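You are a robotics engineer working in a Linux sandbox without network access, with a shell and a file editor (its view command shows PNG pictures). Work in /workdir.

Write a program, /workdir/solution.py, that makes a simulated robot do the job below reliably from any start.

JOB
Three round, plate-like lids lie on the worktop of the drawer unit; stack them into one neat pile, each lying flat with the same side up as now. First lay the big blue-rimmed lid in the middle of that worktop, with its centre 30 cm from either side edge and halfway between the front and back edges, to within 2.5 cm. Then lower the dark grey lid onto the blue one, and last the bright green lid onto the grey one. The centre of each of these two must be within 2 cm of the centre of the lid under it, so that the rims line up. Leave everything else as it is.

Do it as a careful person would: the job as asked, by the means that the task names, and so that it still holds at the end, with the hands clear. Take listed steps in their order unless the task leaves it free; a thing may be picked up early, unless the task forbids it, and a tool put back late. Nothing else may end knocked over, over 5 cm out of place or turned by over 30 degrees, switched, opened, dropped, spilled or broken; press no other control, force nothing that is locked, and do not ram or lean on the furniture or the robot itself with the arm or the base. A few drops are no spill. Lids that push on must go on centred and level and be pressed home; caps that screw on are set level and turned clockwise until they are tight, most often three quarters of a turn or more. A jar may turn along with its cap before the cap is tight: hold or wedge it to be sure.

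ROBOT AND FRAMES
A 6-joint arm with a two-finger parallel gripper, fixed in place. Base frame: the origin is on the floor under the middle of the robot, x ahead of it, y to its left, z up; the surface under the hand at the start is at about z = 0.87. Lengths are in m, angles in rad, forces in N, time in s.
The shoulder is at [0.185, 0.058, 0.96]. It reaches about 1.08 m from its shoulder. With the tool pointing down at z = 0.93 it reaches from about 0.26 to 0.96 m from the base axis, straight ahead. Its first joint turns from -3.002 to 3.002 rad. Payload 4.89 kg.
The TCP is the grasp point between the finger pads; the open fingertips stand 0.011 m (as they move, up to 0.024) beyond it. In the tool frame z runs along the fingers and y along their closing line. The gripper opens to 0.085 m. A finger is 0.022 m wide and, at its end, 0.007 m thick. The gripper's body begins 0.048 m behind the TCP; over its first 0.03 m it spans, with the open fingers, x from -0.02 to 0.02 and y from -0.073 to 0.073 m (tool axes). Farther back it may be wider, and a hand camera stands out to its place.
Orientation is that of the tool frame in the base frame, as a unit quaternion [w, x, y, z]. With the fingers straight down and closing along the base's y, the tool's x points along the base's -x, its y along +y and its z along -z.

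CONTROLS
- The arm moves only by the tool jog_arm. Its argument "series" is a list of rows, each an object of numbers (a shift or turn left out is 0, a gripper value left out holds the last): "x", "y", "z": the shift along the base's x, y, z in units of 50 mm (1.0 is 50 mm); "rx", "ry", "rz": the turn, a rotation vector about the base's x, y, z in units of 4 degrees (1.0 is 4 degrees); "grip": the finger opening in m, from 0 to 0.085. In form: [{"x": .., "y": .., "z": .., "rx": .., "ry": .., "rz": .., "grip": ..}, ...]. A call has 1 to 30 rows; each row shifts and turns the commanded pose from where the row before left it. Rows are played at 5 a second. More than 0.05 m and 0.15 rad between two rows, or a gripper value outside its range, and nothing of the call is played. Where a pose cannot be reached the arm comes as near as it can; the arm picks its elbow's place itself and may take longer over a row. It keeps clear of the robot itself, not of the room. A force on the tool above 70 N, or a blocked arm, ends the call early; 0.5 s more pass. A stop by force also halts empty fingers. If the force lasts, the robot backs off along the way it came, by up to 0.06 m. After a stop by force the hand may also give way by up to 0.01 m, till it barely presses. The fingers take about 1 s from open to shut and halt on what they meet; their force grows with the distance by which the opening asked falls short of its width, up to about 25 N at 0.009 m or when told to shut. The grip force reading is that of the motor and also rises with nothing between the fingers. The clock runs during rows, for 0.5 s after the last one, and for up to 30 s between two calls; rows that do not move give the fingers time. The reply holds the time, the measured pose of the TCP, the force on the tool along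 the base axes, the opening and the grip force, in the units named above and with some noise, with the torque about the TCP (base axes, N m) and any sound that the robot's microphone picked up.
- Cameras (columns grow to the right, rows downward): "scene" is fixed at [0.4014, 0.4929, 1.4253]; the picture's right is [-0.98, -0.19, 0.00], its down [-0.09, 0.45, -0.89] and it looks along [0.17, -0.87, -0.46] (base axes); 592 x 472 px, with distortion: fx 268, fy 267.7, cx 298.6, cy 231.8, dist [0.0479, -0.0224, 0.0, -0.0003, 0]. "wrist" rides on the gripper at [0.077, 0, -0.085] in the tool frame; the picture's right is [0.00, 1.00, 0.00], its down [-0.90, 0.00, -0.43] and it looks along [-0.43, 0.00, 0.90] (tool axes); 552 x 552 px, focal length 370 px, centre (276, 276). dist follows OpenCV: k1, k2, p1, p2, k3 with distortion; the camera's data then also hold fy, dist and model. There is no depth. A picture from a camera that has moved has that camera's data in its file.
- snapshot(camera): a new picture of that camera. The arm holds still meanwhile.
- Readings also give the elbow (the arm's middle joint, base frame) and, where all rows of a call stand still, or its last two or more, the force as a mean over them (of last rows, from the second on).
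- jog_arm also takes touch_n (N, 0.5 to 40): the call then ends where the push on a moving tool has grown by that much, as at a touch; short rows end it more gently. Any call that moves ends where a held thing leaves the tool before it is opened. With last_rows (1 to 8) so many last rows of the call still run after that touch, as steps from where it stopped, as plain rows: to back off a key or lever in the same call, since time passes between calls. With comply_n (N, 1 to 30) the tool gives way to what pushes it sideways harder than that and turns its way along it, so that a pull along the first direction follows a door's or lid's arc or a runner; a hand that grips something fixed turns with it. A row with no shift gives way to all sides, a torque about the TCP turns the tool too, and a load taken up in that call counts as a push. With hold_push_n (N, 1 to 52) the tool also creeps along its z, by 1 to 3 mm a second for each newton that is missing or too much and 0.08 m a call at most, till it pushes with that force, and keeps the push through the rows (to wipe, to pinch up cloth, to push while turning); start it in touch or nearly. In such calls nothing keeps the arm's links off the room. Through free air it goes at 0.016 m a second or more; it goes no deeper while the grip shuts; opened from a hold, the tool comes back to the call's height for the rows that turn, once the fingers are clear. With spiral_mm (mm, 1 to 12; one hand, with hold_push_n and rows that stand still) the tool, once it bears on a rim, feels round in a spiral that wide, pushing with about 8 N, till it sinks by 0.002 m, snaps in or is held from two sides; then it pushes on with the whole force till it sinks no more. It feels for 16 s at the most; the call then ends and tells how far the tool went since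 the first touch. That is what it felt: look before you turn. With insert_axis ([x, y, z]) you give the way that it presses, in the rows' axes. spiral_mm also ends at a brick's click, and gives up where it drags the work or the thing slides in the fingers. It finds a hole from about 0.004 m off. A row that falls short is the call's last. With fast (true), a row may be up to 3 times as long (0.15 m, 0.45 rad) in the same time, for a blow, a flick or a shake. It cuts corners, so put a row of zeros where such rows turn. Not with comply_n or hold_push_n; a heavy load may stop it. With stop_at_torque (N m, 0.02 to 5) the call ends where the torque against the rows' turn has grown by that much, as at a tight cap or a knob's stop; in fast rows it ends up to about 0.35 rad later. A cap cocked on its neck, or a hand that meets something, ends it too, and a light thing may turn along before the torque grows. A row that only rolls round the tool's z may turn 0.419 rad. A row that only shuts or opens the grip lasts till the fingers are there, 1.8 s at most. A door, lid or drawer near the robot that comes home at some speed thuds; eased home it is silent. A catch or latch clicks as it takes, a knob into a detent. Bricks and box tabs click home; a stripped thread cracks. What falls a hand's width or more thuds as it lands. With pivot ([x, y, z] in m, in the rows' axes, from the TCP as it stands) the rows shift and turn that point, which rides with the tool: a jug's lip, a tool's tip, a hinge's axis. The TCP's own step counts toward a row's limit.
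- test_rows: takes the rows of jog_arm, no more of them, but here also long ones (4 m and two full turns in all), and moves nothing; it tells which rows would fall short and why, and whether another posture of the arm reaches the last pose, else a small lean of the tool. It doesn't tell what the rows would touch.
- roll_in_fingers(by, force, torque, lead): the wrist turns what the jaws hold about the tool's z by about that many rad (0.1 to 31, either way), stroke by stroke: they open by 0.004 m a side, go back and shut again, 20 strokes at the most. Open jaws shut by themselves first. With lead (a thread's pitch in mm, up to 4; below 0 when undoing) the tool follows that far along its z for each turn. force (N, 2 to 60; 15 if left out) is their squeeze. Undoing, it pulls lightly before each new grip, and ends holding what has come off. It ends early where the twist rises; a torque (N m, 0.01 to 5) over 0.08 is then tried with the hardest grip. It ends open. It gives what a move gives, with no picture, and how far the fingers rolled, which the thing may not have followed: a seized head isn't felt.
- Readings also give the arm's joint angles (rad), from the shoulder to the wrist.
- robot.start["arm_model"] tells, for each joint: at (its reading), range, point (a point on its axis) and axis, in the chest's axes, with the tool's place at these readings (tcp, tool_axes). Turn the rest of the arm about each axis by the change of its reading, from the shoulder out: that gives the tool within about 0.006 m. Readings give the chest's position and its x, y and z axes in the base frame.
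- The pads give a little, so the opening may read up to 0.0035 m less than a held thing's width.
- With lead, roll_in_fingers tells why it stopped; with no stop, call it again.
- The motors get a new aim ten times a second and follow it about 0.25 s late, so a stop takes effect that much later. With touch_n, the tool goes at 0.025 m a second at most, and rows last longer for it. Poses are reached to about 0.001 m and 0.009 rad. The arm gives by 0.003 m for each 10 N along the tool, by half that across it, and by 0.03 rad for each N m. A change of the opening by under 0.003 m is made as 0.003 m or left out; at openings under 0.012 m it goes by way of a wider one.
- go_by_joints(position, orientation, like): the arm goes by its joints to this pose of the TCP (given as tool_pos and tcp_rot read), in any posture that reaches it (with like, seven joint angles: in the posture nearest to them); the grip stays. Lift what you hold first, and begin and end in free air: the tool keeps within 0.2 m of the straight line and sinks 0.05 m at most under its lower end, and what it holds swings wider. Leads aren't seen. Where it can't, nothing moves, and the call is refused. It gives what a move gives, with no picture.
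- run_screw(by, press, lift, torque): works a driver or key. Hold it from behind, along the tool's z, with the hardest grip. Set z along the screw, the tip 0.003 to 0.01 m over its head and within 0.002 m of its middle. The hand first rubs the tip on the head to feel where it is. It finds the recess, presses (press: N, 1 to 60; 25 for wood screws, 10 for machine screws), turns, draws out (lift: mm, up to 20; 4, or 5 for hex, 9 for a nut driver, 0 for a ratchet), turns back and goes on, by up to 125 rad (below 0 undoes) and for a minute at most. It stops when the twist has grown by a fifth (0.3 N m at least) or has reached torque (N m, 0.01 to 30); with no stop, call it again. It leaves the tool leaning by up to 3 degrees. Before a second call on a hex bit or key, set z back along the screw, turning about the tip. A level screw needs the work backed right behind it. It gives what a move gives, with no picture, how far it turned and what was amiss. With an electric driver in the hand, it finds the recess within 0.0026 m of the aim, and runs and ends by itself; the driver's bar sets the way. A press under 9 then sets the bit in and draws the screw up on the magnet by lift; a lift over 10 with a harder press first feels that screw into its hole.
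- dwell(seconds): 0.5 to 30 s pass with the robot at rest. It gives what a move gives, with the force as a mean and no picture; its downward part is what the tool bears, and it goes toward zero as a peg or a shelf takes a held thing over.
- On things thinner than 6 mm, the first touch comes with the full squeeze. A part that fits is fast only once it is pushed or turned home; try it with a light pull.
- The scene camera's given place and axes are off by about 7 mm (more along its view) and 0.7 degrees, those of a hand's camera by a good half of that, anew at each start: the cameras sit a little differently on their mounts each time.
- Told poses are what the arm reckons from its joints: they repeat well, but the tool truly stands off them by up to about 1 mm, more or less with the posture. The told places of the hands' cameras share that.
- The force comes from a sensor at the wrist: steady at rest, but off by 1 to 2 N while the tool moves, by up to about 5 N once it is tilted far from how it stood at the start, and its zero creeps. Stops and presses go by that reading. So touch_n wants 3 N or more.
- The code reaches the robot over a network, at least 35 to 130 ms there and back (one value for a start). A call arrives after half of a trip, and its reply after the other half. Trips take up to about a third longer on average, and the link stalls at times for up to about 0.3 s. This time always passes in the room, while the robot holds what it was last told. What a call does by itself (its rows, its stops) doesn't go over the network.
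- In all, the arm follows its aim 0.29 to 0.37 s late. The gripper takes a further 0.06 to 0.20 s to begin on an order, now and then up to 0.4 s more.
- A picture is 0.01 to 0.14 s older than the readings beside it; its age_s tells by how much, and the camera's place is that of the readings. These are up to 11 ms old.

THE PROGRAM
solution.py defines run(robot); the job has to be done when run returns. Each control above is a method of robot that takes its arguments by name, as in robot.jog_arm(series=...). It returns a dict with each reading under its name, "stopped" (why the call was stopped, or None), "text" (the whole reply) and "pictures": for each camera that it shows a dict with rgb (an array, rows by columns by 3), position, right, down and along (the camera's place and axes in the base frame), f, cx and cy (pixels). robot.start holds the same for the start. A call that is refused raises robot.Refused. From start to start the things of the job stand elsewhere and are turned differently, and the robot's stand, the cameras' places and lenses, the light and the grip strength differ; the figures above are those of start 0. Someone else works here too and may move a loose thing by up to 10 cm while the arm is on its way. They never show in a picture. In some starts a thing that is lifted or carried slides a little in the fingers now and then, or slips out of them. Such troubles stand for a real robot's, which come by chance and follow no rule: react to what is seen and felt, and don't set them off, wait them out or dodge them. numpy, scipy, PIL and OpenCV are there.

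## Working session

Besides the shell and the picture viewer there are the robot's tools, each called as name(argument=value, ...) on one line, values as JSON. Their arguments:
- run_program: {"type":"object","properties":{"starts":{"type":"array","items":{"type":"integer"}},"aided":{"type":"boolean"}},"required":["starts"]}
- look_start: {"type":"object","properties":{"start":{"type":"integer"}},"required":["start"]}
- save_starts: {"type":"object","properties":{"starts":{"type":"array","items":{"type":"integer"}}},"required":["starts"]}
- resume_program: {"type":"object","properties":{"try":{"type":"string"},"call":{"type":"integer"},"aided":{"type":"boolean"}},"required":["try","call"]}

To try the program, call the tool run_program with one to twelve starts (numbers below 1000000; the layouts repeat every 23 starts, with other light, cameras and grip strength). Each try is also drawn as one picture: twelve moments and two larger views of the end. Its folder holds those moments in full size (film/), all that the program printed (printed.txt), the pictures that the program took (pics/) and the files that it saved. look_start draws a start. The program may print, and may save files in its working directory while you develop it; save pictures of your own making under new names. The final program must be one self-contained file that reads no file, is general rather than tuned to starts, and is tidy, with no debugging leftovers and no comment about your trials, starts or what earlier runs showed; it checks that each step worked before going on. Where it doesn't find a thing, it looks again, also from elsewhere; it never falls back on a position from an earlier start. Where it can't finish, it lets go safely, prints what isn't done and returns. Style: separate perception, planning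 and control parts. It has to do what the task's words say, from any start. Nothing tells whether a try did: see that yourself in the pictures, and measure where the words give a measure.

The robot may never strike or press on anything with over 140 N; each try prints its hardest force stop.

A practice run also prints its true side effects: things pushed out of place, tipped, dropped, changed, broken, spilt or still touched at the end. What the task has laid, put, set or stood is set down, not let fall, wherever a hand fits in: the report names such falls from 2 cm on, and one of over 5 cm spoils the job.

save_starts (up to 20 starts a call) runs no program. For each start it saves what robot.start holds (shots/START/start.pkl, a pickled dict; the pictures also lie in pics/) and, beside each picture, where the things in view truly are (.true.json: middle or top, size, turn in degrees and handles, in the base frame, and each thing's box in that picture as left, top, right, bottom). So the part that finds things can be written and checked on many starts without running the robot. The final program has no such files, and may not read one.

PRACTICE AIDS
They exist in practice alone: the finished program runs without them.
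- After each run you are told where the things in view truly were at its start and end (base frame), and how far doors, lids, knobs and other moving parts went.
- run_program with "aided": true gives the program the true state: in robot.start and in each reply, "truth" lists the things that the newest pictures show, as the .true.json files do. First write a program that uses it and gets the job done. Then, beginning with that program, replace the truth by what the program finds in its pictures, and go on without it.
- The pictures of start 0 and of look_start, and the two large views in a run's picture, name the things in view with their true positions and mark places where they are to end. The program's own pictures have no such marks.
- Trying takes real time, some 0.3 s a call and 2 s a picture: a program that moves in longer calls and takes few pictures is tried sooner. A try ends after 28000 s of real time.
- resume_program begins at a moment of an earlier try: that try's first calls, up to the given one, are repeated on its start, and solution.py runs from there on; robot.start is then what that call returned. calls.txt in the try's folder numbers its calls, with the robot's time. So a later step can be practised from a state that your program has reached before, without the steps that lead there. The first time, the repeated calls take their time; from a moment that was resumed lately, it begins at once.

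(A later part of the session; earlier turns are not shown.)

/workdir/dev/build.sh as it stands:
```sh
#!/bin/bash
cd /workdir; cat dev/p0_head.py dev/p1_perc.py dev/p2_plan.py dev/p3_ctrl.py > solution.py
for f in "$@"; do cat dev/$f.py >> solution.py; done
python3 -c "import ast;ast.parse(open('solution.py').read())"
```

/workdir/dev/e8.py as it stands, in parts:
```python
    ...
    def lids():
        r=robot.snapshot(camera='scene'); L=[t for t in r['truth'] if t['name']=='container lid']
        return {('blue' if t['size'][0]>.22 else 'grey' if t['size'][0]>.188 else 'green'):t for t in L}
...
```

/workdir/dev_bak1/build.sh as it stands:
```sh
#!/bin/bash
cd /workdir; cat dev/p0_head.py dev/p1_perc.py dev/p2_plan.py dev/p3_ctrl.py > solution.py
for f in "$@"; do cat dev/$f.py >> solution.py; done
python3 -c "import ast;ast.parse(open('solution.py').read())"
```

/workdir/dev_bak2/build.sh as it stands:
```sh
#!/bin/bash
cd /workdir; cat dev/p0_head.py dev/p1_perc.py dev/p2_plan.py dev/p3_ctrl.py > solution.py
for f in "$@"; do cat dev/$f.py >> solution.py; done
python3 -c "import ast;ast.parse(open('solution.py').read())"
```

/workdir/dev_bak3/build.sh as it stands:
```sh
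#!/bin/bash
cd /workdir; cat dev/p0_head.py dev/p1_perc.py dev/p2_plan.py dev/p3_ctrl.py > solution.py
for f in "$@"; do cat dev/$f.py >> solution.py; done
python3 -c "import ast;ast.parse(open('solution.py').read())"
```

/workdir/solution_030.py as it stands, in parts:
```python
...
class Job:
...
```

run_program(starts=[2028,2033,2005,2017,2013,2009,2014,2006,2012,2034])

```text
start 2028: the program ran to its end; ended at 304 s after 204 calls; force stops 0; side effects: none; picture: runs/033_start2028/film.png
truly, at the start (base frame, m): container lid middle [0.495, -0.27, 0.876], turned 90.0 degrees; supply unit worktop top [0.598, -0.43, 0.87], turned -90.0 degrees; container lid middle [0.465, -0.61, 0.876], turned 90.0 degrees; container lid middle [0.785, -0.22, 0.876], turned 90.0 degrees
truly, at the end (base frame, m): container lid middle [0.603, -0.429, 0.876], turned 90.0 degrees; supply unit worktop top [0.598, -0.43, 0.87], turned -90.0 degrees; container lid middle [0.605, -0.428, 0.889], turned 90.0 degrees; container lid middle [0.61, -0.425, 0.902], turned 90.0 degrees; empty roll core middle [0.875, -0.69, 0.898], turned 90.0 degrees
truly, parts that move: top supply unit drawer slides from 0 (shut) to 445 (open) mm: 0 at the start, 0 to 0 on the way, 0 at the end; second supply unit drawer slides from 0 (shut) to 445 (open) mm: 0 at the start, 0 to 0 on the way, 0 at the end
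slide the grey lid
slide the blue lid
lay the blue lid
slide the grey lid
lay the grey lid
slide the green lid
lay the green lid
the blue lid is in place, 5 mm from its aim
the grey lid is in place, 2 mm from its aim
the green lid is in place, 6 mm from its aim

start 2033: the program ran to its end; ended at 304 s after 203 calls; force stops 0; side effects: none; picture: runs/033_start2033/film.png
truly, at the start (base frame, m): container lid middle [0.495, -0.22, 0.876], turned 90.0 degrees; supply unit worktop top [0.598, -0.38, 0.87], turned -90.0 degrees; container lid middle [0.465, -0.56, 0.876], turned 90.0 degrees; container lid middle [0.785, -0.17, 0.876], turned 90.0 degrees
truly, at the end (base frame, m): container lid middle [0.595, -0.384, 0.876], turned 90.0 degrees; supply unit worktop top [0.598, -0.38, 0.87], turned -90.0 degrees; container lid middle [0.596, -0.385, 0.889], turned 91.0 degrees; container lid middle [0.601, -0.381, 0.902], turned 91.0 degrees; empty roll core middle [0.875, -0.64, 0.898], turned 90.0 degrees
truly, parts that move: top supply unit drawer slides from 0 (shut) to 445 (open) mm: 0 at the start, 0 to 0 on the way, 0 at the end; second supply unit drawer slides from 0 (shut) to 445 (open) mm: 0 at the start, 0 to 0 on the way, 0 at the end
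slide the grey lid
slide the blue lid
lay the blue lid
slide the grey lid
lay the grey lid
slide the green lid
lay the green lid
the blue lid is in place, 6 mm from its aim
the grey lid is in place, 1 mm from its aim
the green lid is in place, 4 mm from its aim

start 2005: the program ran to its end; ended at 335 s after 236 calls; force stops 0; side effects: none; picture: runs/033_start2005/film.png
truly, at the start (base frame, m): container lid middle [0.495, -0.27, 0.876], turned 90.0 degrees; supply unit worktop top [0.598, -0.43, 0.87], turned -90.0 degrees; container lid middle [0.465, -0.61, 0.876], turned 90.0 degrees; container lid middle [0.785, -0.22, 0.876], turned 90.0 degrees; top supply unit drawer middle [0.532, -0.43, 0.744], slid to 0.0 (shut 0.0, open 0.445)
truly, at the end (base frame, m): container lid middle [0.594, -0.434, 0.876], turned 90.0 degrees; supply unit worktop top [0.598, -0.43, 0.87], turned -90.0 degrees; container lid middle [0.586, -0.443, 0.889], turned 92.0 degrees; container lid middle [0.591, -0.431, 0.902], turned 93.0 degrees; top supply unit drawer middle [0.532, -0.43, 0.744], slid to 0.0 (shut 0.0, open 0.445); empty roll core middle [0.875, -0.69, 0.898], turned 90.0 degrees
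truly, parts that move: top supply unit drawer slides from 0 (shut) to 445 (open) mm: 0 at the start, 0 to 0 on the way, 0 at the end; cardboard box left flap turns from -90 (shut) to 60 (open) degrees: 7 at the start, 7 to 7 on the way, 7 at the end; second supply unit drawer slides from 0 (shut) to 445 (open) mm: 0 at the start, 0 to 0 on the way, 0 at the end; third supply unit drawer slides from 0 (shut) to 445 (open) mm: 0 at the start, 0 to 0 on the way, 0 at the end
slide the grey lid
slide the blue lid
lay the blue lid
slide the grey lid
lay the grey lid
push the grey lid
slide the green lid
lay the green lid
push the green lid
the blue lid is in place, 7 mm from its aim
the grey lid is in place, 9 mm from its aim
the green lid is in place, 10 mm from its aim

start 2017: the program ran to its end; ended at 309 s after 204 calls; force stops 0; side effects: none; picture: runs/033_start2017/film.png
truly, at the start (base frame, m): container lid middle [0.46, -0.27, 0.876], turned 90.0 degrees; supply unit worktop top [0.648, -0.43, 0.87], turned -90.0 degrees; container lid middle [0.43, -0.61, 0.876], turned 90.0 degrees; container lid middle [0.75, -0.22, 0.876], turned 90.0 degrees
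truly, at the end (base frame, m): container lid middle [0.651, -0.429, 0.876], turned 90.0 degrees; supply unit worktop top [0.648, -0.43, 0.87], turned -90.0 degrees; container lid middle [0.653, -0.428, 0.889], turned 91.0 degrees; container lid middle [0.659, -0.425, 0.902], turned 91.0 degrees; top supply unit drawer middle [0.582, -0.43, 0.744], slid to 0.0 (shut 0.0, open 0.445); empty roll core middle [0.84, -0.69, 0.898], turned 90.0 degrees
truly, parts that move: top supply unit drawer slides from 0 (shut) to 445 (open) mm: 0 at the start, 0 to 0 on the way, 0 at the end; second supply unit drawer slides from 0 (shut) to 445 (open) mm: 0 at the start, 0 to 0 on the way, 0 at the end; cardboard box left flap turns from -90 (shut) to 60 (open) degrees: 7 at the start, 7 to 7 on the way, 7 at the end; third supply unit drawer slides from 0 (shut) to 445 (open) mm: 0 at the start, 0 to 0 on the way, 0 at the end
slide the grey lid
slide the blue lid
lay the blue lid
slide the grey lid
lay the grey lid
slide the green lid
lay the green lid
the blue lid is in place, 3 mm from its aim
the grey lid is in place, 3 mm from its aim
the green lid is in place, 4 mm from its aim

start 2013: the program ran to its end; ended at 309 s after 207 calls; force stops 0; side effects: none; picture: runs/033_start2013/film.png
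truly, at the start (base frame, m): container lid middle [0.436, -0.22, 0.876], turned 90.0 degrees; supply unit worktop top [0.548, -0.38, 0.87], turned -90.0 degrees; container lid middle [0.406, -0.56, 0.876], turned 90.0 degrees; container lid middle [0.726, -0.17, 0.876], turned 90.0 degrees; top supply unit drawer middle [0.482, -0.38, 0.744], slid to 0.0 (shut 0.0, open 0.445)
truly, at the end (base frame, m): container lid middle [0.55, -0.38, 0.876], turned 91.0 degrees; supply unit worktop top [0.548, -0.38, 0.87], turned -90.0 degrees; container lid middle [0.552, -0.38, 0.889], turned 90.0 degrees; container lid middle [0.552, -0.381, 0.902], turned 90.0 degrees; top supply unit drawer middle [0.482, -0.38, 0.744], slid to 0.0 (shut 0.0, open 0.445); empty roll core middle [0.816, -0.64, 0.898], turned 90.0 degrees
truly, parts that move: top supply unit drawer slides from 0 (shut) to 445 (open) mm: 0 at the start, 0 to 0 on the way, 0 at the end; cardboard box left flap turns from -90 (shut) to 60 (open) degrees: 7 at the start, 7 to 7 on the way, 7 at the end; second supply unit drawer slides from 0 (shut) to 445 (open) mm: 0 at the start, 0 to 0 on the way, 0 at the end; third supply unit drawer slides from 0 (shut) to 445 (open) mm: 0 at the start, 0 to 0 on the way, 0 at the end
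slide the grey lid
slide the blue lid
lay the blue lid
slide the grey lid
lay the grey lid
slide the green lid
lay the green lid
the blue lid is in place, 1 mm from its aim
the grey lid is in place, 2 mm from its aim
the green lid is in place, 3 mm from its aim

start 2009: the program ran to its end; ended at 291 s after 202 calls; force stops 0; side effects: none; picture: runs/033_start2009/film.png
truly, at the start (base frame, m): container lid middle [0.415, -0.27, 0.876], turned 90.0 degrees; supply unit worktop top [0.598, -0.43, 0.87], turned -90.0 degrees; container lid middle [0.385, -0.61, 0.876], turned 90.0 degrees; container lid middle [0.705, -0.22, 0.876], turned 90.0 degrees
truly, at the end (base frame, m): container lid middle [0.593, -0.43, 0.876], turned 92.0 degrees; supply unit worktop top [0.598, -0.43, 0.87], turned -90.0 degrees; container lid middle [0.595, -0.428, 0.889], turned 90.0 degrees; container lid middle [0.6, -0.424, 0.902], turned 90.0 degrees; top supply unit drawer middle [0.532, -0.43, 0.744], slid to 0.0 (shut 0.0, open 0.445); empty roll core middle [0.795, -0.69, 0.898], turned 90.0 degrees
truly, parts that move: top supply unit drawer slides from 0 (shut) to 445 (open) mm: 0 at the start, 0 to 0 on the way, 0 at the end; second supply unit drawer slides from 0 (shut) to 445 (open) mm: 0 at the start, 0 to 0 on the way, 0 at the end; third supply unit drawer slides from 0 (shut) to 445 (open) mm: 0 at the start, 0 to 0 on the way, 0 at the end
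slide the grey lid
slide the blue lid
lay the blue lid
slide the grey lid
lay the grey lid
slide the green lid
lay the green lid
the blue lid is in place, 6 mm from its aim
the grey lid is in place, 4 mm from its aim
the green lid is in place, 4 mm from its aim

start 2014: the program ran to its end; ended at 311 s after 202 calls; force stops 0; side effects: none; picture: runs/033_start2014/film.png
truly, at the start (base frame, m): container lid middle [0.48, -0.27, 0.876], turned 90.0 degrees; supply unit worktop top [0.598, -0.43, 0.87], turned -90.0 degrees; container lid middle [0.45, -0.61, 0.876], turned 90.0 degrees; container lid middle [0.77, -0.22, 0.876], turned 90.0 degrees; top supply unit drawer middle [0.532, -0.43, 0.744], slid to 0.0 (shut 0.0, open 0.445)
truly, at the end (base frame, m): container lid middle [0.604, -0.425, 0.876], turned 96.0 degrees; supply unit worktop top [0.598, -0.43, 0.87], turned -90.0 degrees; container lid middle [0.609, -0.422, 0.889], turned 92.0 degrees; container lid middle [0.611, -0.419, 0.902], turned 91.0 degrees; top supply unit drawer middle [0.532, -0.43, 0.744], slid to 0.0 (shut 0.0, open 0.445); empty roll core middle [0.86, -0.69, 0.898], turned 90.0 degrees
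truly, parts that move: top supply unit drawer slides from 0 (shut) to 445 (open) mm: 0 at the start, 0 to 0 on the way, 0 at the end; cardboard box left flap turns from -90 (shut) to 60 (open) degrees: 7 at the start, 7 to 7 on the way, 7 at the end; second supply unit drawer slides from 0 (shut) to 445 (open) mm: 0 at the start, 0 to 0 on the way, 0 at the end; third supply unit drawer slides from 0 (shut) to 445 (open) mm: 0 at the start, 0 to 0 on the way, 0 at the end
slide the grey lid
slide the blue lid
lay the blue lid
slide the grey lid
lay the grey lid
slide the green lid
lay the green lid
the blue lid is in place, 8 mm from its aim
the grey lid is in place, 4 mm from its aim
the green lid is in place, 4 mm from its aim

start 2006: the program ran to its end; ended at 320 s after 204 calls; force stops 0; side effects: none; picture: runs/033_start2006/film.png
truly, at the start (base frame, m): container lid middle [0.491, -0.27, 0.876], turned 90.0 degrees; supply unit worktop top [0.598, -0.43, 0.87], turned -90.0 degrees; container lid middle [0.461, -0.61, 0.876], turned 90.0 degrees; container lid middle [0.781, -0.22, 0.876], turned 90.0 degrees; top supply unit drawer middle [0.532, -0.43, 0.744], slid to 0.0 (shut 0.0, open 0.445)
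truly, at the end (base frame, m): container lid middle [0.604, -0.425, 0.876], turned 90.0 degrees; supply unit worktop top [0.598, -0.43, 0.87], turned -90.0 degrees; container lid middle [0.606, -0.424, 0.889], turned 90.0 degrees; container lid middle [0.611, -0.42, 0.902], turned 90.0 degrees; top supply unit drawer middle [0.532, -0.43, 0.744], slid to 0.0 (shut 0.0, open 0.445); empty roll core middle [0.871, -0.69, 0.898], turned 90.0 degrees
truly, parts that move: top supply unit drawer slides from 0 (shut) to 445 (open) mm: 0 at the start, 0 to 0 on the way, 0 at the end; cardboard box left flap turns from -90 (shut) to 60 (open) degrees: 7 at the start, 7 to 7 on the way, 7 at the end; second supply unit drawer slides from 0 (shut) to 445 (open) mm: 0 at the start, 0 to 0 on the way, 0 at the end; third supply unit drawer slides from 0 (shut) to 445 (open) mm: 0 at the start, 0 to 0 on the way, 0 at the end
slide the grey lid
slide the blue lid
lay the blue lid
slide the grey lid
lay the grey lid
slide the green lid
lay the green lid
the blue lid is in place, 7 mm from its aim
the grey lid is in place, 3 mm from its aim
the green lid is in place, 6 mm from its aim

start 2012: the program ran to its end; ended at 312 s after 204 calls; force stops 0; side effects: none; picture: runs/033_start2012/film.png
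truly, at the start (base frame, m): container lid middle [0.443, -0.27, 0.876], turned 90.0 degrees; supply unit worktop top [0.598, -0.43, 0.87], turned -90.0 degrees; container lid middle [0.413, -0.61, 0.876], turned 90.0 degrees; container lid middle [0.733, -0.22, 0.876], turned 90.0 degrees
truly, at the end (base frame, m): container lid middle [0.601, -0.428, 0.876], turned 90.0 degrees; supply unit worktop top [0.598, -0.43, 0.87], turned -90.0 degrees; container lid middle [0.601, -0.428, 0.889], turned 91.0 degrees; container lid middle [0.603, -0.426, 0.902], turned 90.0 degrees; top supply unit drawer middle [0.532, -0.43, 0.744], slid to 0.0 (shut 0.0, open 0.445); empty roll core middle [0.823, -0.69, 0.898], turned 90.0 degrees
truly, parts that move: top supply unit drawer slides from 0 (shut) to 445 (open) mm: 0 at the start, 0 to 0 on the way, 0 at the end; second supply unit drawer slides from 0 (shut) to 445 (open) mm: 0 at the start, 0 to 0 on the way, 0 at the end; cardboard box left flap turns from -90 (shut) to 60 (open) degrees: 7 at the start, 7 to 7 on the way, 7 at the end; third supply unit drawer slides from 0 (shut) to 445 (open) mm: 0 at the start, 0 to 0 on the way, 0 at the end
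slide the grey lid
slide the blue lid
lay the blue lid
slide the grey lid
lay the grey lid
slide the green lid
lay the green lid
the blue lid is in place, 3 mm from its aim
the grey lid is in place, 2 mm from its aim
the green lid is in place, 0 mm from its aim

start 2034: the program ran to its end; ended at 320 s after 224 calls; force stops 0; side effects: none; picture: runs/033_start2034/film.png
truly, at the start (base frame, m): container lid middle [0.374, -0.22, 0.876], turned 90.0 degrees; supply unit worktop top [0.548, -0.38, 0.87], turned -90.0 degrees; container lid middle [0.344, -0.56, 0.876], turned 90.0 degrees; container lid middle [0.664, -0.17, 0.876], turned 90.0 degrees; top supply unit drawer middle [0.482, -0.38, 0.744], slid to 0.0 (shut 0.0, open 0.445)
truly, at the end (base frame, m): container lid middle [0.547, -0.381, 0.876], turned 89.0 degrees; supply unit worktop top [0.548, -0.38, 0.87], turned -90.0 degrees; container lid middle [0.546, -0.38, 0.889], turned 91.0 degrees; container lid middle [0.548, -0.38, 0.902], turned 90.0 degrees; top supply unit drawer middle [0.482, -0.38, 0.744], slid to 0.0 (shut 0.0, open 0.445); empty roll core middle [0.754, -0.64, 0.898], turned 90.0 degrees
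truly, parts that move: top supply unit drawer slides from 0 (shut) to 445 (open) mm: 0 at the start, 0 to 0 on the way, 0 at the end; second supply unit drawer slides from 0 (shut) to 445 (open) mm: 0 at the start, 0 to 0 on the way, 0 at the end; third supply unit drawer slides from 0 (shut) to 445 (open) mm: 0 at the start, 0 to 0 on the way, 0 at the end
slide the grey lid
slide the blue lid
lay the blue lid
slide the blue lid
slide the grey lid
lay the grey lid
slide the green lid
lay the green lid
the blue lid is in place, 2 mm from its aim
the grey lid is in place, 2 mm from its aim
the green lid is in place, 2 mm from its aim
```

```bash
cd /workdir && cat > dev/moved.py <<'E'

# ---- test: the lid is believed to be elsewhere once per kind of action
_done=set()
def _wrong(self,key,name,shift):
    if key not in _done:
        _done.add(key); lid=self.scene.lids[name]; lid.centre=lid.centre+shift; print('wrong',*key)
_sl,_ly=Job.slide,Job.lay
def _s2(self,name,goal):
    _wrong(self,('slide',name),name,{'blue':[.04,-.05],'grey':[.0,.03],'green':[-.09,-.04]}[name]); _sl(self,name,goal)
def _l2(self,name):
    _wrong(self,('lay',name),name,{'blue':[0,-.09],'grey':[0,-.04],'green':[0,SIDE]}[name]); _ly(self,name)
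Job.slide,Job.lay=_s2,_l2
SIDE=.03
E
dev/build.sh dbg moved verbose
```

```text
(no output)
```

run_program(starts=[3,16], aided=true)

```text
start 3: the program ran to its end; ended at 515 s after 345 calls; force stops 0; side effects: none; picture: runs/034_start3/film.png
truly, at the start (base frame, m): container lid middle [0.406, -0.27, 0.876], turned 90.0 degrees; supply unit worktop top [0.598, -0.43, 0.87], turned -90.0 degrees; container lid middle [0.376, -0.61, 0.876], turned 90.0 degrees; container lid middle [0.696, -0.22, 0.876], turned 90.0 degrees
truly, at the end (base frame, m): container lid middle [0.599, -0.43, 0.876], turned 90.0 degrees; supply unit worktop top [0.598, -0.43, 0.87], turned -90.0 degrees; container lid middle [0.6, -0.429, 0.889], turned 90.0 degrees; container lid middle [0.601, -0.428, 0.902], turned 90.0 degrees; top supply unit drawer middle [0.532, -0.43, 0.744], slid to 0.0 (shut 0.0, open 0.445); empty roll core middle [0.786, -0.69, 0.898], turned 90.0 degrees
truly, parts that move: top supply unit drawer slides from 0 (shut) to 445 (open) mm: 0 at the start, 0 to 0 on the way, 0 at the end; second supply unit drawer slides from 0 (shut) to 445 (open) mm: 0 at the start, 0 to 0 on the way, 0 at the end; third supply unit drawer slides from 0 (shut) to 445 (open) mm: 0 at the start, 0 to 0 on the way, 0 at the end
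slide grey | wrong slide grey | setback: grey is not centred under fingers | slide grey | slide blue | wrong slide blue | setback: blue is not centred under fingers | slide blue | lay blue | wrong lay blue | setback: blue is not in fingers | lay blue | slide blue | slide grey | lay grey | wrong lay grey | setback: grey is not in fingers | lay grey | slide green | wrong slide green | setback: green is not centred under fingers | slide green | lay green | wrong lay green | setback: green has slid too deep into fingers | lay green | blue 0 mm | grey 2 mm | green 0 mm

start 16: the program ran to its end; ended at 469 s after 328 calls; force stops 0; side effects: none; picture: runs/034_start16/film.png
truly, at the start (base frame, m): container lid middle [0.46, -0.27, 0.876], turned 90.0 degrees; supply unit worktop top [0.648, -0.43, 0.87], turned -90.0 degrees; container lid middle [0.43, -0.61, 0.876], turned 90.0 degrees; container lid middle [0.75, -0.22, 0.876], turned 90.0 degrees
truly, at the end (base frame, m): container lid middle [0.655, -0.428, 0.876], turned 90.0 degrees; supply unit worktop top [0.648, -0.43, 0.87], turned -90.0 degrees; container lid middle [0.659, -0.426, 0.889], turned 90.0 degrees; container lid middle [0.662, -0.427, 0.902], turned 88.0 degrees; top supply unit drawer middle [0.582, -0.43, 0.744], slid to 0.0 (shut 0.0, open 0.445); empty roll core middle [0.84, -0.69, 0.898], turned 90.0 degrees
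truly, parts that move: top supply unit drawer slides from 0 (shut) to 445 (open) mm: 0 at the start, 0 to 0 on the way, 0 at the end; second supply unit drawer slides from 0 (shut) to 445 (open) mm: 0 at the start, 0 to 0 on the way, 0 at the end; cardboard box left flap turns from -90 (shut) to 60 (open) degrees: 7 at the start, 7 to 7 on the way, 7 at the end; third supply unit drawer slides from 0 (shut) to 445 (open) mm: 0 at the start, 0 to 0 on the way, 0 at the end
slide grey | wrong slide grey | setback: grey is not centred under fingers | slide grey | slide blue | wrong slide blue | setback: blue is not centred under fingers | slide blue | lay blue | wrong lay blue | setback: blue is not in fingers | lay blue | slide grey | lay grey | wrong lay grey | setback: grey is not in fingers | lay grey | slide green | wrong slide green | setback: green is not centred under fingers | slide green | lay green | wrong lay green | setback: green has slid too deep into fingers | lay green | blue 7 mm | grey 5 mm | green 2 mm
```

```bash
cd /workdir && dev/build.sh && cmp solution.py solution_030.py && echo identical; grep -nE "open\(|pickle|truth|import os|start [0-9]|trial|debug" solution.py; grep -n "#" solution.py | grep -v "====" | cut -c1-150 | sed -n 1,70p
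```

```text
identical
20:# The things of the job (m).
21:LIDS = ("blue", "grey", "green")            # from the bottom of the pile to its top
23:          "label": 0.090}                   # the round print on the blue lid
25:WORKTOP_HALF = np.array([0.292, 0.300])     # half its depth, half its width
26:WORKTOP_HEIGHT = 0.87                       # nominal; the first touch refines it
83:# Perception
88:CLEAR_SHARE = 0.33          # of a rim: enough to have found a lid
89:PARTIAL_SHARE = 0.15        # of a rim: enough where the lid is known to be near
230:    if name == "grey":      # the blurred fringe of the green lid has the grey one's colour
239:    foot: float             # the height of the lid's underside
240:    share: float = 0.0      # of the rim that was seen
241:    support: float = 0.0    # how many points of the outlines lie on the fitted circle
346:    # The room can have the grey lid's hue but is lighter; the band's ends lose that hue.
378:    # The band's two ends tell where the centre is. The blue lid's upper end is out of view.
507:# Planning
510:# The side grasp. The hand comes in from the right of straight ahead, which keeps the arm's
511:# wrist links above the hand and clear of the worktop.
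514:PICK_SIDES = (0.05, 0.0, -0.05, -0.10)      # places for the grasp, left of the front edge's middle
515:BITE = 0.026                # how far the fingertips reach over the lid
516:MAX_BITE = 0.035            # any deeper, and the lid's skirt can catch behind the lower pad
517:EDGE_ROOM = 0.012           # between the lower finger and the worktop's edge
519:DROOP = np.radians(2.5)     # of a lid that is held well
520:KNUCKLE = (0.069, 0.065)    # the hand's lowest point when level: behind and under the TCP
521:CARRY_CLEARANCE = 0.025     # of a carried lid's far edge over what it is to lie on
522:RELEASE_DRAG = {"blue": 0.006, "grey": 0.002, "green": 0.002}    # by the finger as it leaves
527:PULL_POINT = 0.06           # from a lid's centre: pressed there, it does not drag the lid under it
529:AIM = {"blue": 0.012, "grey": 0.010, "green": 0.014}        # larger errors are corrected
530:COVERED_AIM = {"blue": 0.018, "grey": 0.014}                # the same, once other lids lie on it
531:LAST_AIM = {"blue": 0.021, "grey": 0.016, "green": 0.016}   # the same, where pushes have not helped
532:ALLOWED = {"blue": 0.025, "grey": 0.020, "green": 0.020}    # by the job
533:SEATED = {"grey": 0.045, "green": 0.030}                    # a lid farther off is laid anew
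534:MAX_PUSHES = 3              # and so is one that this many pushes have not brought to its place
535:HAND_ROOM = 0.07            # the least that the lowered hand stays inside the worktop's edges
536:SUPPORT = 0.045             # the least that a sliding lid's centre stays inside an edge
774:    # The knuckle sets the hand's least height at each pitch, and with it that of the far edge.
836:# Control
839:TRAVEL_HEIGHT = 0.13        # of the TCP over the worktop
840:SLIDE_PRESS = 6.0           # N
841:PULL_PRESS = 4.0            # N
843:MAX_REGRIPS = 3             # of one lid, for a deep bite alone
844:MAX_SETBACKS = 6            # in a row
948:    # ---------------------------------------------------------------- looking
1030:    # ---------------------------------------------------------------- acting
1147:    # ---------------------------------------------------------------- the job
```

run_program(starts=[31337,48211,77003,150150,424242,600001,777777,905311])

```text
start 31337: the program ran to its end; ended at 301 s after 202 calls; force stops 0; side effects: none; picture: runs/035_start31337/film.png
truly, at the start (base frame, m): container lid middle [0.443, -0.27, 0.876], turned 90.0 degrees; supply unit worktop top [0.598, -0.43, 0.87], turned -90.0 degrees; container lid middle [0.413, -0.61, 0.876], turned 90.0 degrees; container lid middle [0.733, -0.22, 0.876], turned 90.0 degrees
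truly, at the end (base frame, m): container lid middle [0.606, -0.424, 0.876], turned 89.0 degrees; supply unit worktop top [0.598, -0.43, 0.87], turned -90.0 degrees; container lid middle [0.612, -0.42, 0.889], turned 90.0 degrees; container lid middle [0.611, -0.421, 0.902], turned 91.0 degrees; top supply unit drawer middle [0.532, -0.43, 0.744], slid to 0.0 (shut 0.0, open 0.445); empty roll core middle [0.823, -0.69, 0.898], turned 90.0 degrees
truly, parts that move: top supply unit drawer slides from 0 (shut) to 445 (open) mm: 0 at the start, 0 to 0 on the way, 0 at the end; second supply unit drawer slides from 0 (shut) to 445 (open) mm: 0 at the start, 0 to 0 on the way, 0 at the end; cardboard box left flap turns from -90 (shut) to 60 (open) degrees: 7 at the start, 7 to 7 on the way, 7 at the end; third supply unit drawer slides from 0 (shut) to 445 (open) mm: 0 at the start, 0 to 0 on the way, 0 at the end
slide the grey lid
slide the blue lid
lay the blue lid
slide the grey lid
lay the grey lid
slide the green lid
lay the green lid
the blue lid is in place, 9 mm from its aim
the grey lid is in place, 7 mm from its aim
the green lid is in place, 3 mm from its aim

start 48211: the program ran to its end; ended at 297 s after 204 calls; force stops 0; side effects: none; picture: runs/035_start48211/film.png
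truly, at the start (base frame, m): container lid middle [0.406, -0.27, 0.876], turned 90.0 degrees; supply unit worktop top [0.598, -0.43, 0.87], turned -90.0 degrees; container lid middle [0.376, -0.61, 0.876], turned 90.0 degrees; container lid middle [0.696, -0.22, 0.876], turned 90.0 degrees; top supply unit drawer middle [0.532, -0.43, 0.744], slid to 0.0 (shut 0.0, open 0.445)
truly, at the end (base frame, m): container lid middle [0.604, -0.426, 0.876], turned 90.0 degrees; supply unit worktop top [0.598, -0.43, 0.87], turned -90.0 degrees; container lid middle [0.601, -0.428, 0.889], turned 91.0 degrees; container lid middle [0.607, -0.424, 0.902], turned 91.0 degrees; top supply unit drawer middle [0.532, -0.43, 0.744], slid to 0.0 (shut 0.0, open 0.445); empty roll core middle [0.786, -0.69, 0.898], turned 90.0 degrees
truly, parts that move: top supply unit drawer slides from 0 (shut) to 445 (open) mm: 0 at the start, 0 to 0 on the way, 0 at the end; second supply unit drawer slides from 0 (shut) to 445 (open) mm: 0 at the start, 0 to 0 on the way, 0 at the end; cardboard box left flap turns from -90 (shut) to 60 (open) degrees: 7 at the start, 7 to 7 on the way, 7 at the end; third supply unit drawer slides from 0 (shut) to 445 (open) mm: 0 at the start, 0 to 0 on the way, 0 at the end
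slide the grey lid
slide the blue lid
lay the blue lid
slide the grey lid
lay the grey lid
slide the green lid
lay the green lid
the blue lid is in place, 7 mm from its aim
the grey lid is in place, 2 mm from its aim
the green lid is in place, 6 mm from its aim

start 77003: the program ran to its end; ended at 299 s after 202 calls; force stops 0; side effects: none; picture: runs/035_start77003/film.png
truly, at the start (base frame, m): container lid middle [0.492, -0.27, 0.876], turned 90.0 degrees; supply unit worktop top [0.648, -0.43, 0.87], turned -90.0 degrees; container lid middle [0.462, -0.61, 0.876], turned 90.0 degrees; container lid middle [0.782, -0.22, 0.876], turned 90.0 degrees
truly, at the end (base frame, m): container lid middle [0.649, -0.43, 0.876], turned 90.0 degrees; supply unit worktop top [0.648, -0.43, 0.87], turned -90.0 degrees; container lid middle [0.65, -0.427, 0.889], turned 91.0 degrees; container lid middle [0.656, -0.424, 0.902], turned 90.0 degrees; top supply unit drawer middle [0.582, -0.43, 0.744], slid to 0.0 (shut 0.0, open 0.445); empty roll core middle [0.872, -0.69, 0.898], turned 90.0 degrees
truly, parts that move: top supply unit drawer slides from 0 (shut) to 445 (open) mm: 0 at the start, 0 to 0 on the way, 0 at the end; second supply unit drawer slides from 0 (shut) to 445 (open) mm: 0 at the start, 0 to 0 on the way, 0 at the end
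slide the grey lid
slide the blue lid
lay the blue lid
slide the grey lid
lay the grey lid
slide the green lid
lay the green lid
the blue lid is in place, 1 mm from its aim
the grey lid is in place, 4 mm from its aim
the green lid is in place, 4 mm from its aim

start 150150: the program ran to its end; ended at 303 s after 202 calls; force stops 0; side effects: none; picture: runs/035_start150150/film.png
truly, at the start (base frame, m): container lid middle [0.42, -0.22, 0.876], turned 90.0 degrees; supply unit worktop top [0.598, -0.38, 0.87], turned -90.0 degrees; container lid middle [0.39, -0.56, 0.876], turned 90.0 degrees; container lid middle [0.71, -0.17, 0.876], turned 90.0 degrees; top supply unit drawer middle [0.532, -0.38, 0.744], slid to 0.0 (shut 0.0, open 0.445)
truly, at the end (base frame, m): container lid middle [0.604, -0.375, 0.876], turned 90.0 degrees; supply unit worktop top [0.598, -0.38, 0.87], turned -90.0 degrees; container lid middle [0.604, -0.373, 0.889], turned 90.0 degrees; container lid middle [0.609, -0.371, 0.902], turned 89.0 degrees; top supply unit drawer middle [0.532, -0.38, 0.744], slid to 0.0 (shut 0.0, open 0.445); empty roll core middle [0.8, -0.64, 0.898], turned 90.0 degrees
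truly, parts that move: top supply unit drawer slides from 0 (shut) to 445 (open) mm: 0 at the start, 0 to 0 on the way, 0 at the end; second supply unit drawer slides from 0 (shut) to 445 (open) mm: 0 at the start, 0 to 0 on the way, 0 at the end; third supply unit drawer slides from 0 (shut) to 445 (open) mm: 0 at the start, 0 to 0 on the way, 0 at the end
slide the grey lid
slide the blue lid
lay the blue lid
slide the grey lid
lay the grey lid
slide the green lid
lay the green lid
the blue lid is in place, 8 mm from its aim
the grey lid is in place, 2 mm from its aim
the green lid is in place, 4 mm from its aim

start 424242: the program ran to its end; ended at 322 s after 205 calls; force stops 0; side effects: none; picture: runs/035_start424242/film.png
truly, at the start (base frame, m): container lid middle [0.534, -0.27, 0.876], turned 90.0 degrees; supply unit worktop top [0.648, -0.43, 0.87], turned -90.0 degrees; container lid middle [0.504, -0.61, 0.876], turned 90.0 degrees; container lid middle [0.824, -0.22, 0.876], turned 90.0 degrees
truly, at the end (base frame, m): container lid middle [0.652, -0.428, 0.876], turned 90.0 degrees; supply unit worktop top [0.648, -0.43, 0.87], turned -90.0 degrees; container lid middle [0.655, -0.426, 0.889], turned 91.0 degrees; container lid middle [0.659, -0.422, 0.902], turned 90.0 degrees; top supply unit drawer middle [0.582, -0.43, 0.744], slid to 0.0 (shut 0.0, open 0.445); empty roll core middle [0.914, -0.69, 0.898], turned 90.0 degrees
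truly, parts that move: top supply unit drawer slides from 0 (shut) to 445 (open) mm: 0 at the start, 0 to 0 on the way, 0 at the end; cardboard box left flap turns from -90 (shut) to 60 (open) degrees: 7 at the start, 7 to 7 on the way, 7 at the end; second supply unit drawer slides from 0 (shut) to 445 (open) mm: 0 at the start, 0 to 0 on the way, 0 at the end; third supply unit drawer slides from 0 (shut) to 445 (open) mm: 0 at the start, 0 to 0 on the way, 0 at the end
slide the grey lid
slide the blue lid
lay the blue lid
slide the grey lid
lay the grey lid
slide the green lid
lay the green lid
the blue lid is in place, 4 mm from its aim
the grey lid is in place, 4 mm from its aim
the green lid is in place, 4 mm from its aim

start 600001: the program ran to its end; ended at 306 s after 204 calls; force stops 0; side effects: none; picture: runs/035_start600001/film.png
truly, at the start (base frame, m): container lid middle [0.483, -0.27, 0.876], turned 90.0 degrees; supply unit worktop top [0.598, -0.43, 0.87], turned -90.0 degrees; container lid middle [0.453, -0.61, 0.876], turned 90.0 degrees; container lid middle [0.773, -0.22, 0.876], turned 90.0 degrees
truly, at the end (base frame, m): container lid middle [0.598, -0.431, 0.876], turned 90.0 degrees; supply unit worktop top [0.598, -0.43, 0.87], turned -90.0 degrees; container lid middle [0.595, -0.433, 0.889], turned 91.0 degrees; container lid middle [0.6, -0.43, 0.902], turned 90.0 degrees; empty roll core middle [0.863, -0.69, 0.898], turned 90.0 degrees
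truly, parts that move: top supply unit drawer slides from 0 (shut) to 445 (open) mm: 0 at the start, 0 to 0 on the way, 0 at the end; second supply unit drawer slides from 0 (shut) to 445 (open) mm: 0 at the start, 0 to 0 on the way, 0 at the end
slide the grey lid
slide the blue lid
lay the blue lid
slide the grey lid
lay the grey lid
slide the green lid
lay the green lid
the blue lid is in place, 1 mm from its aim
the grey lid is in place, 3 mm from its aim
the green lid is in place, 4 mm from its aim

start 777777: the program ran to its end; ended at 308 s after 205 calls; force stops 0; side effects: none; picture: runs/035_start777777/film.png
truly, at the start (base frame, m): container lid middle [0.495, -0.22, 0.876], turned 90.0 degrees; supply unit worktop top [0.598, -0.38, 0.87], turned -90.0 degrees; container lid middle [0.465, -0.56, 0.876], turned 90.0 degrees; container lid middle [0.785, -0.17, 0.876], turned 90.0 degrees
truly, at the end (base frame, m): container lid middle [0.601, -0.379, 0.876], turned 90.0 degrees; supply unit worktop top [0.598, -0.38, 0.87], turned -90.0 degrees; container lid middle [0.606, -0.378, 0.889], turned 91.0 degrees; container lid middle [0.611, -0.375, 0.902], turned 90.0 degrees; top supply unit drawer middle [0.532, -0.38, 0.744], slid to 0.0 (shut 0.0, open 0.445); empty roll core middle [0.875, -0.64, 0.898], turned 90.0 degrees
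truly, parts that move: top supply unit drawer slides from 0 (shut) to 445 (open) mm: 0 at the start, 0 to 0 on the way, 0 at the end; cardboard box left flap turns from -90 (shut) to 60 (open) degrees: 7 at the start, 7 to 7 on the way, 7 at the end; second supply unit drawer slides from 0 (shut) to 445 (open) mm: 0 at the start, 0 to 0 on the way, 0 at the end; third supply unit drawer slides from 0 (shut) to 445 (open) mm: 0 at the start, 0 to 0 on the way, 0 at the end
slide the grey lid
slide the blue lid
lay the blue lid
slide the grey lid
lay the grey lid
slide the green lid
lay the green lid
the blue lid is in place, 3 mm from its aim
the grey lid is in place, 5 mm from its aim
the green lid is in place, 6 mm from its aim

start 905311: the program ran to its end; ended at 342 s after 221 calls; force stops 0; side effects: none; picture: runs/035_start905311/film.png
truly, at the start (base frame, m): container lid middle [0.415, -0.27, 0.876], turned 90.0 degrees; supply unit worktop top [0.598, -0.43, 0.87], turned -90.0 degrees; container lid middle [0.385, -0.61, 0.876], turned 90.0 degrees; container lid middle [0.705, -0.22, 0.876], turned 90.0 degrees
truly, at the end (base frame, m): container lid middle [0.595, -0.432, 0.876], turned 90.0 degrees; supply unit worktop top [0.598, -0.43, 0.87], turned -90.0 degrees; container lid middle [0.587, -0.431, 0.889], turned 91.0 degrees; container lid middle [0.599, -0.429, 0.902], turned 87.0 degrees; top supply unit drawer middle [0.532, -0.43, 0.744], slid to 0.0 (shut 0.0, open 0.445); empty roll core middle [0.795, -0.69, 0.898], turned 90.0 degrees
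truly, parts that move: top supply unit drawer slides from 0 (shut) to 445 (open) mm: 0 at the start, 0 to 0 on the way, 0 at the end; second supply unit drawer slides from 0 (shut) to 445 (open) mm: 0 at the start, 0 to 0 on the way, 0 at the end; cardboard box left flap turns from -90 (shut) to 60 (open) degrees: 7 at the start, 7 to 7 on the way, 7 at the end; third supply unit drawer slides from 0 (shut) to 445 (open) mm: 0 at the start, 0 to 0 on the way, 0 at the end
slide the grey lid
slide the blue lid
lay the blue lid
slide the grey lid
lay the grey lid
slide the green lid
lay the green lid
push the green lid
the blue lid is in place, 5 mm from its aim
the grey lid is in place, 6 mm from its aim
the green lid is in place, 10 mm from its aim
```

View /workdir/runs/035_start905311/film.png

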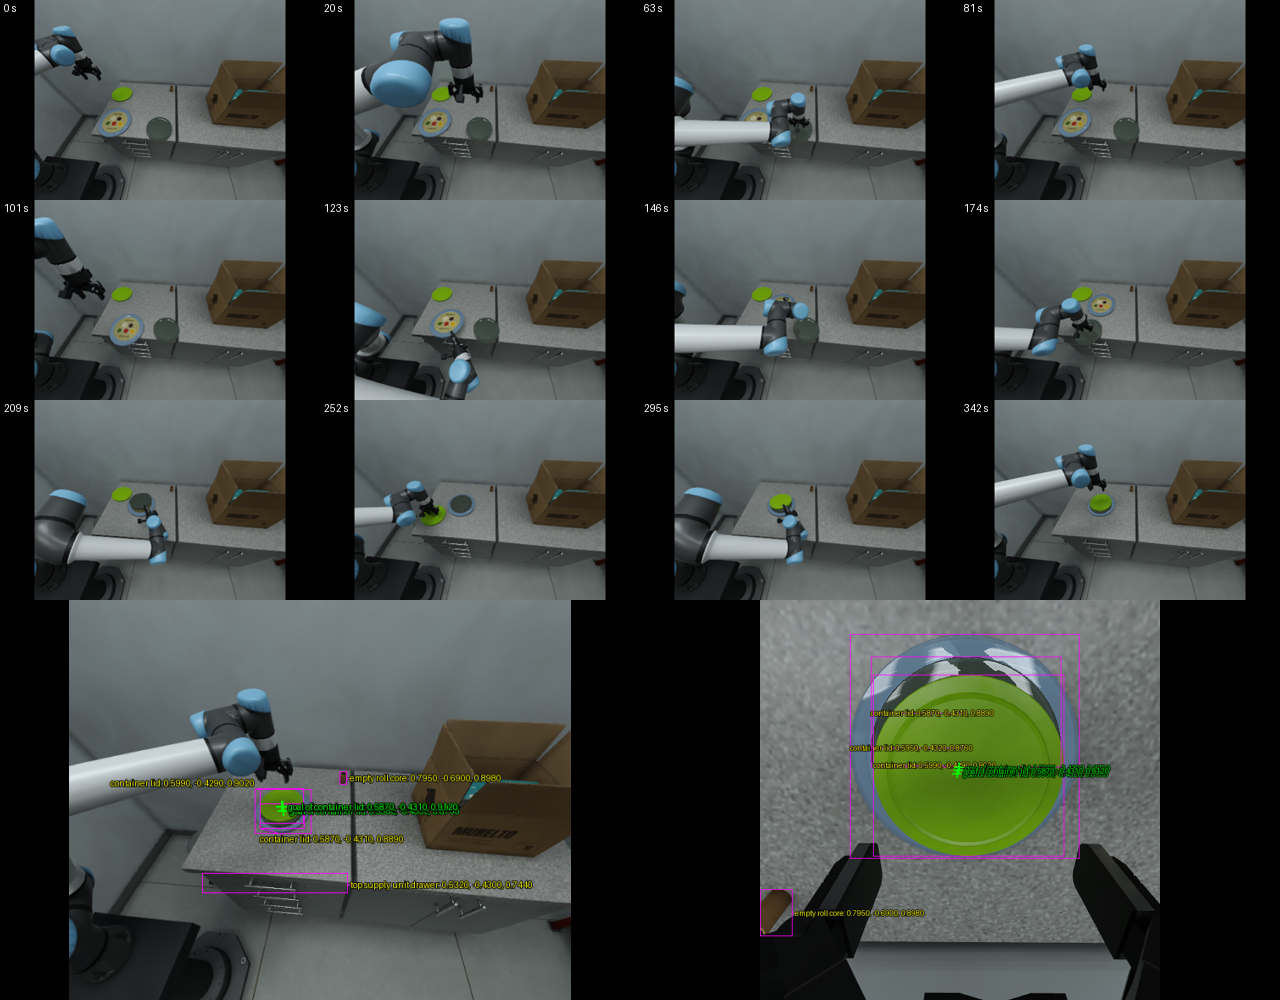

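```bash
cd /workdir && cmp solution.py runs/035_start905311/solution.py && echo same; for d in runs/030_* runs/033_* runs/035_*; do n=$(grep -cE "^(slide|lay|push|pull)" $d/printed.txt); [ $n -gt 7 ] && echo $d $n $(grep -c push $d/printed.txt); done; cat runs/03[035]_*/printed.txt | grep -c setback
```

```text
same
runs/030_start116 8 0
runs/030_start120 8 0
runs/030_start1234 8 1
runs/033_start2005 9 2
runs/033_start2034 8 0
runs/035_start905311 8 1
0
```

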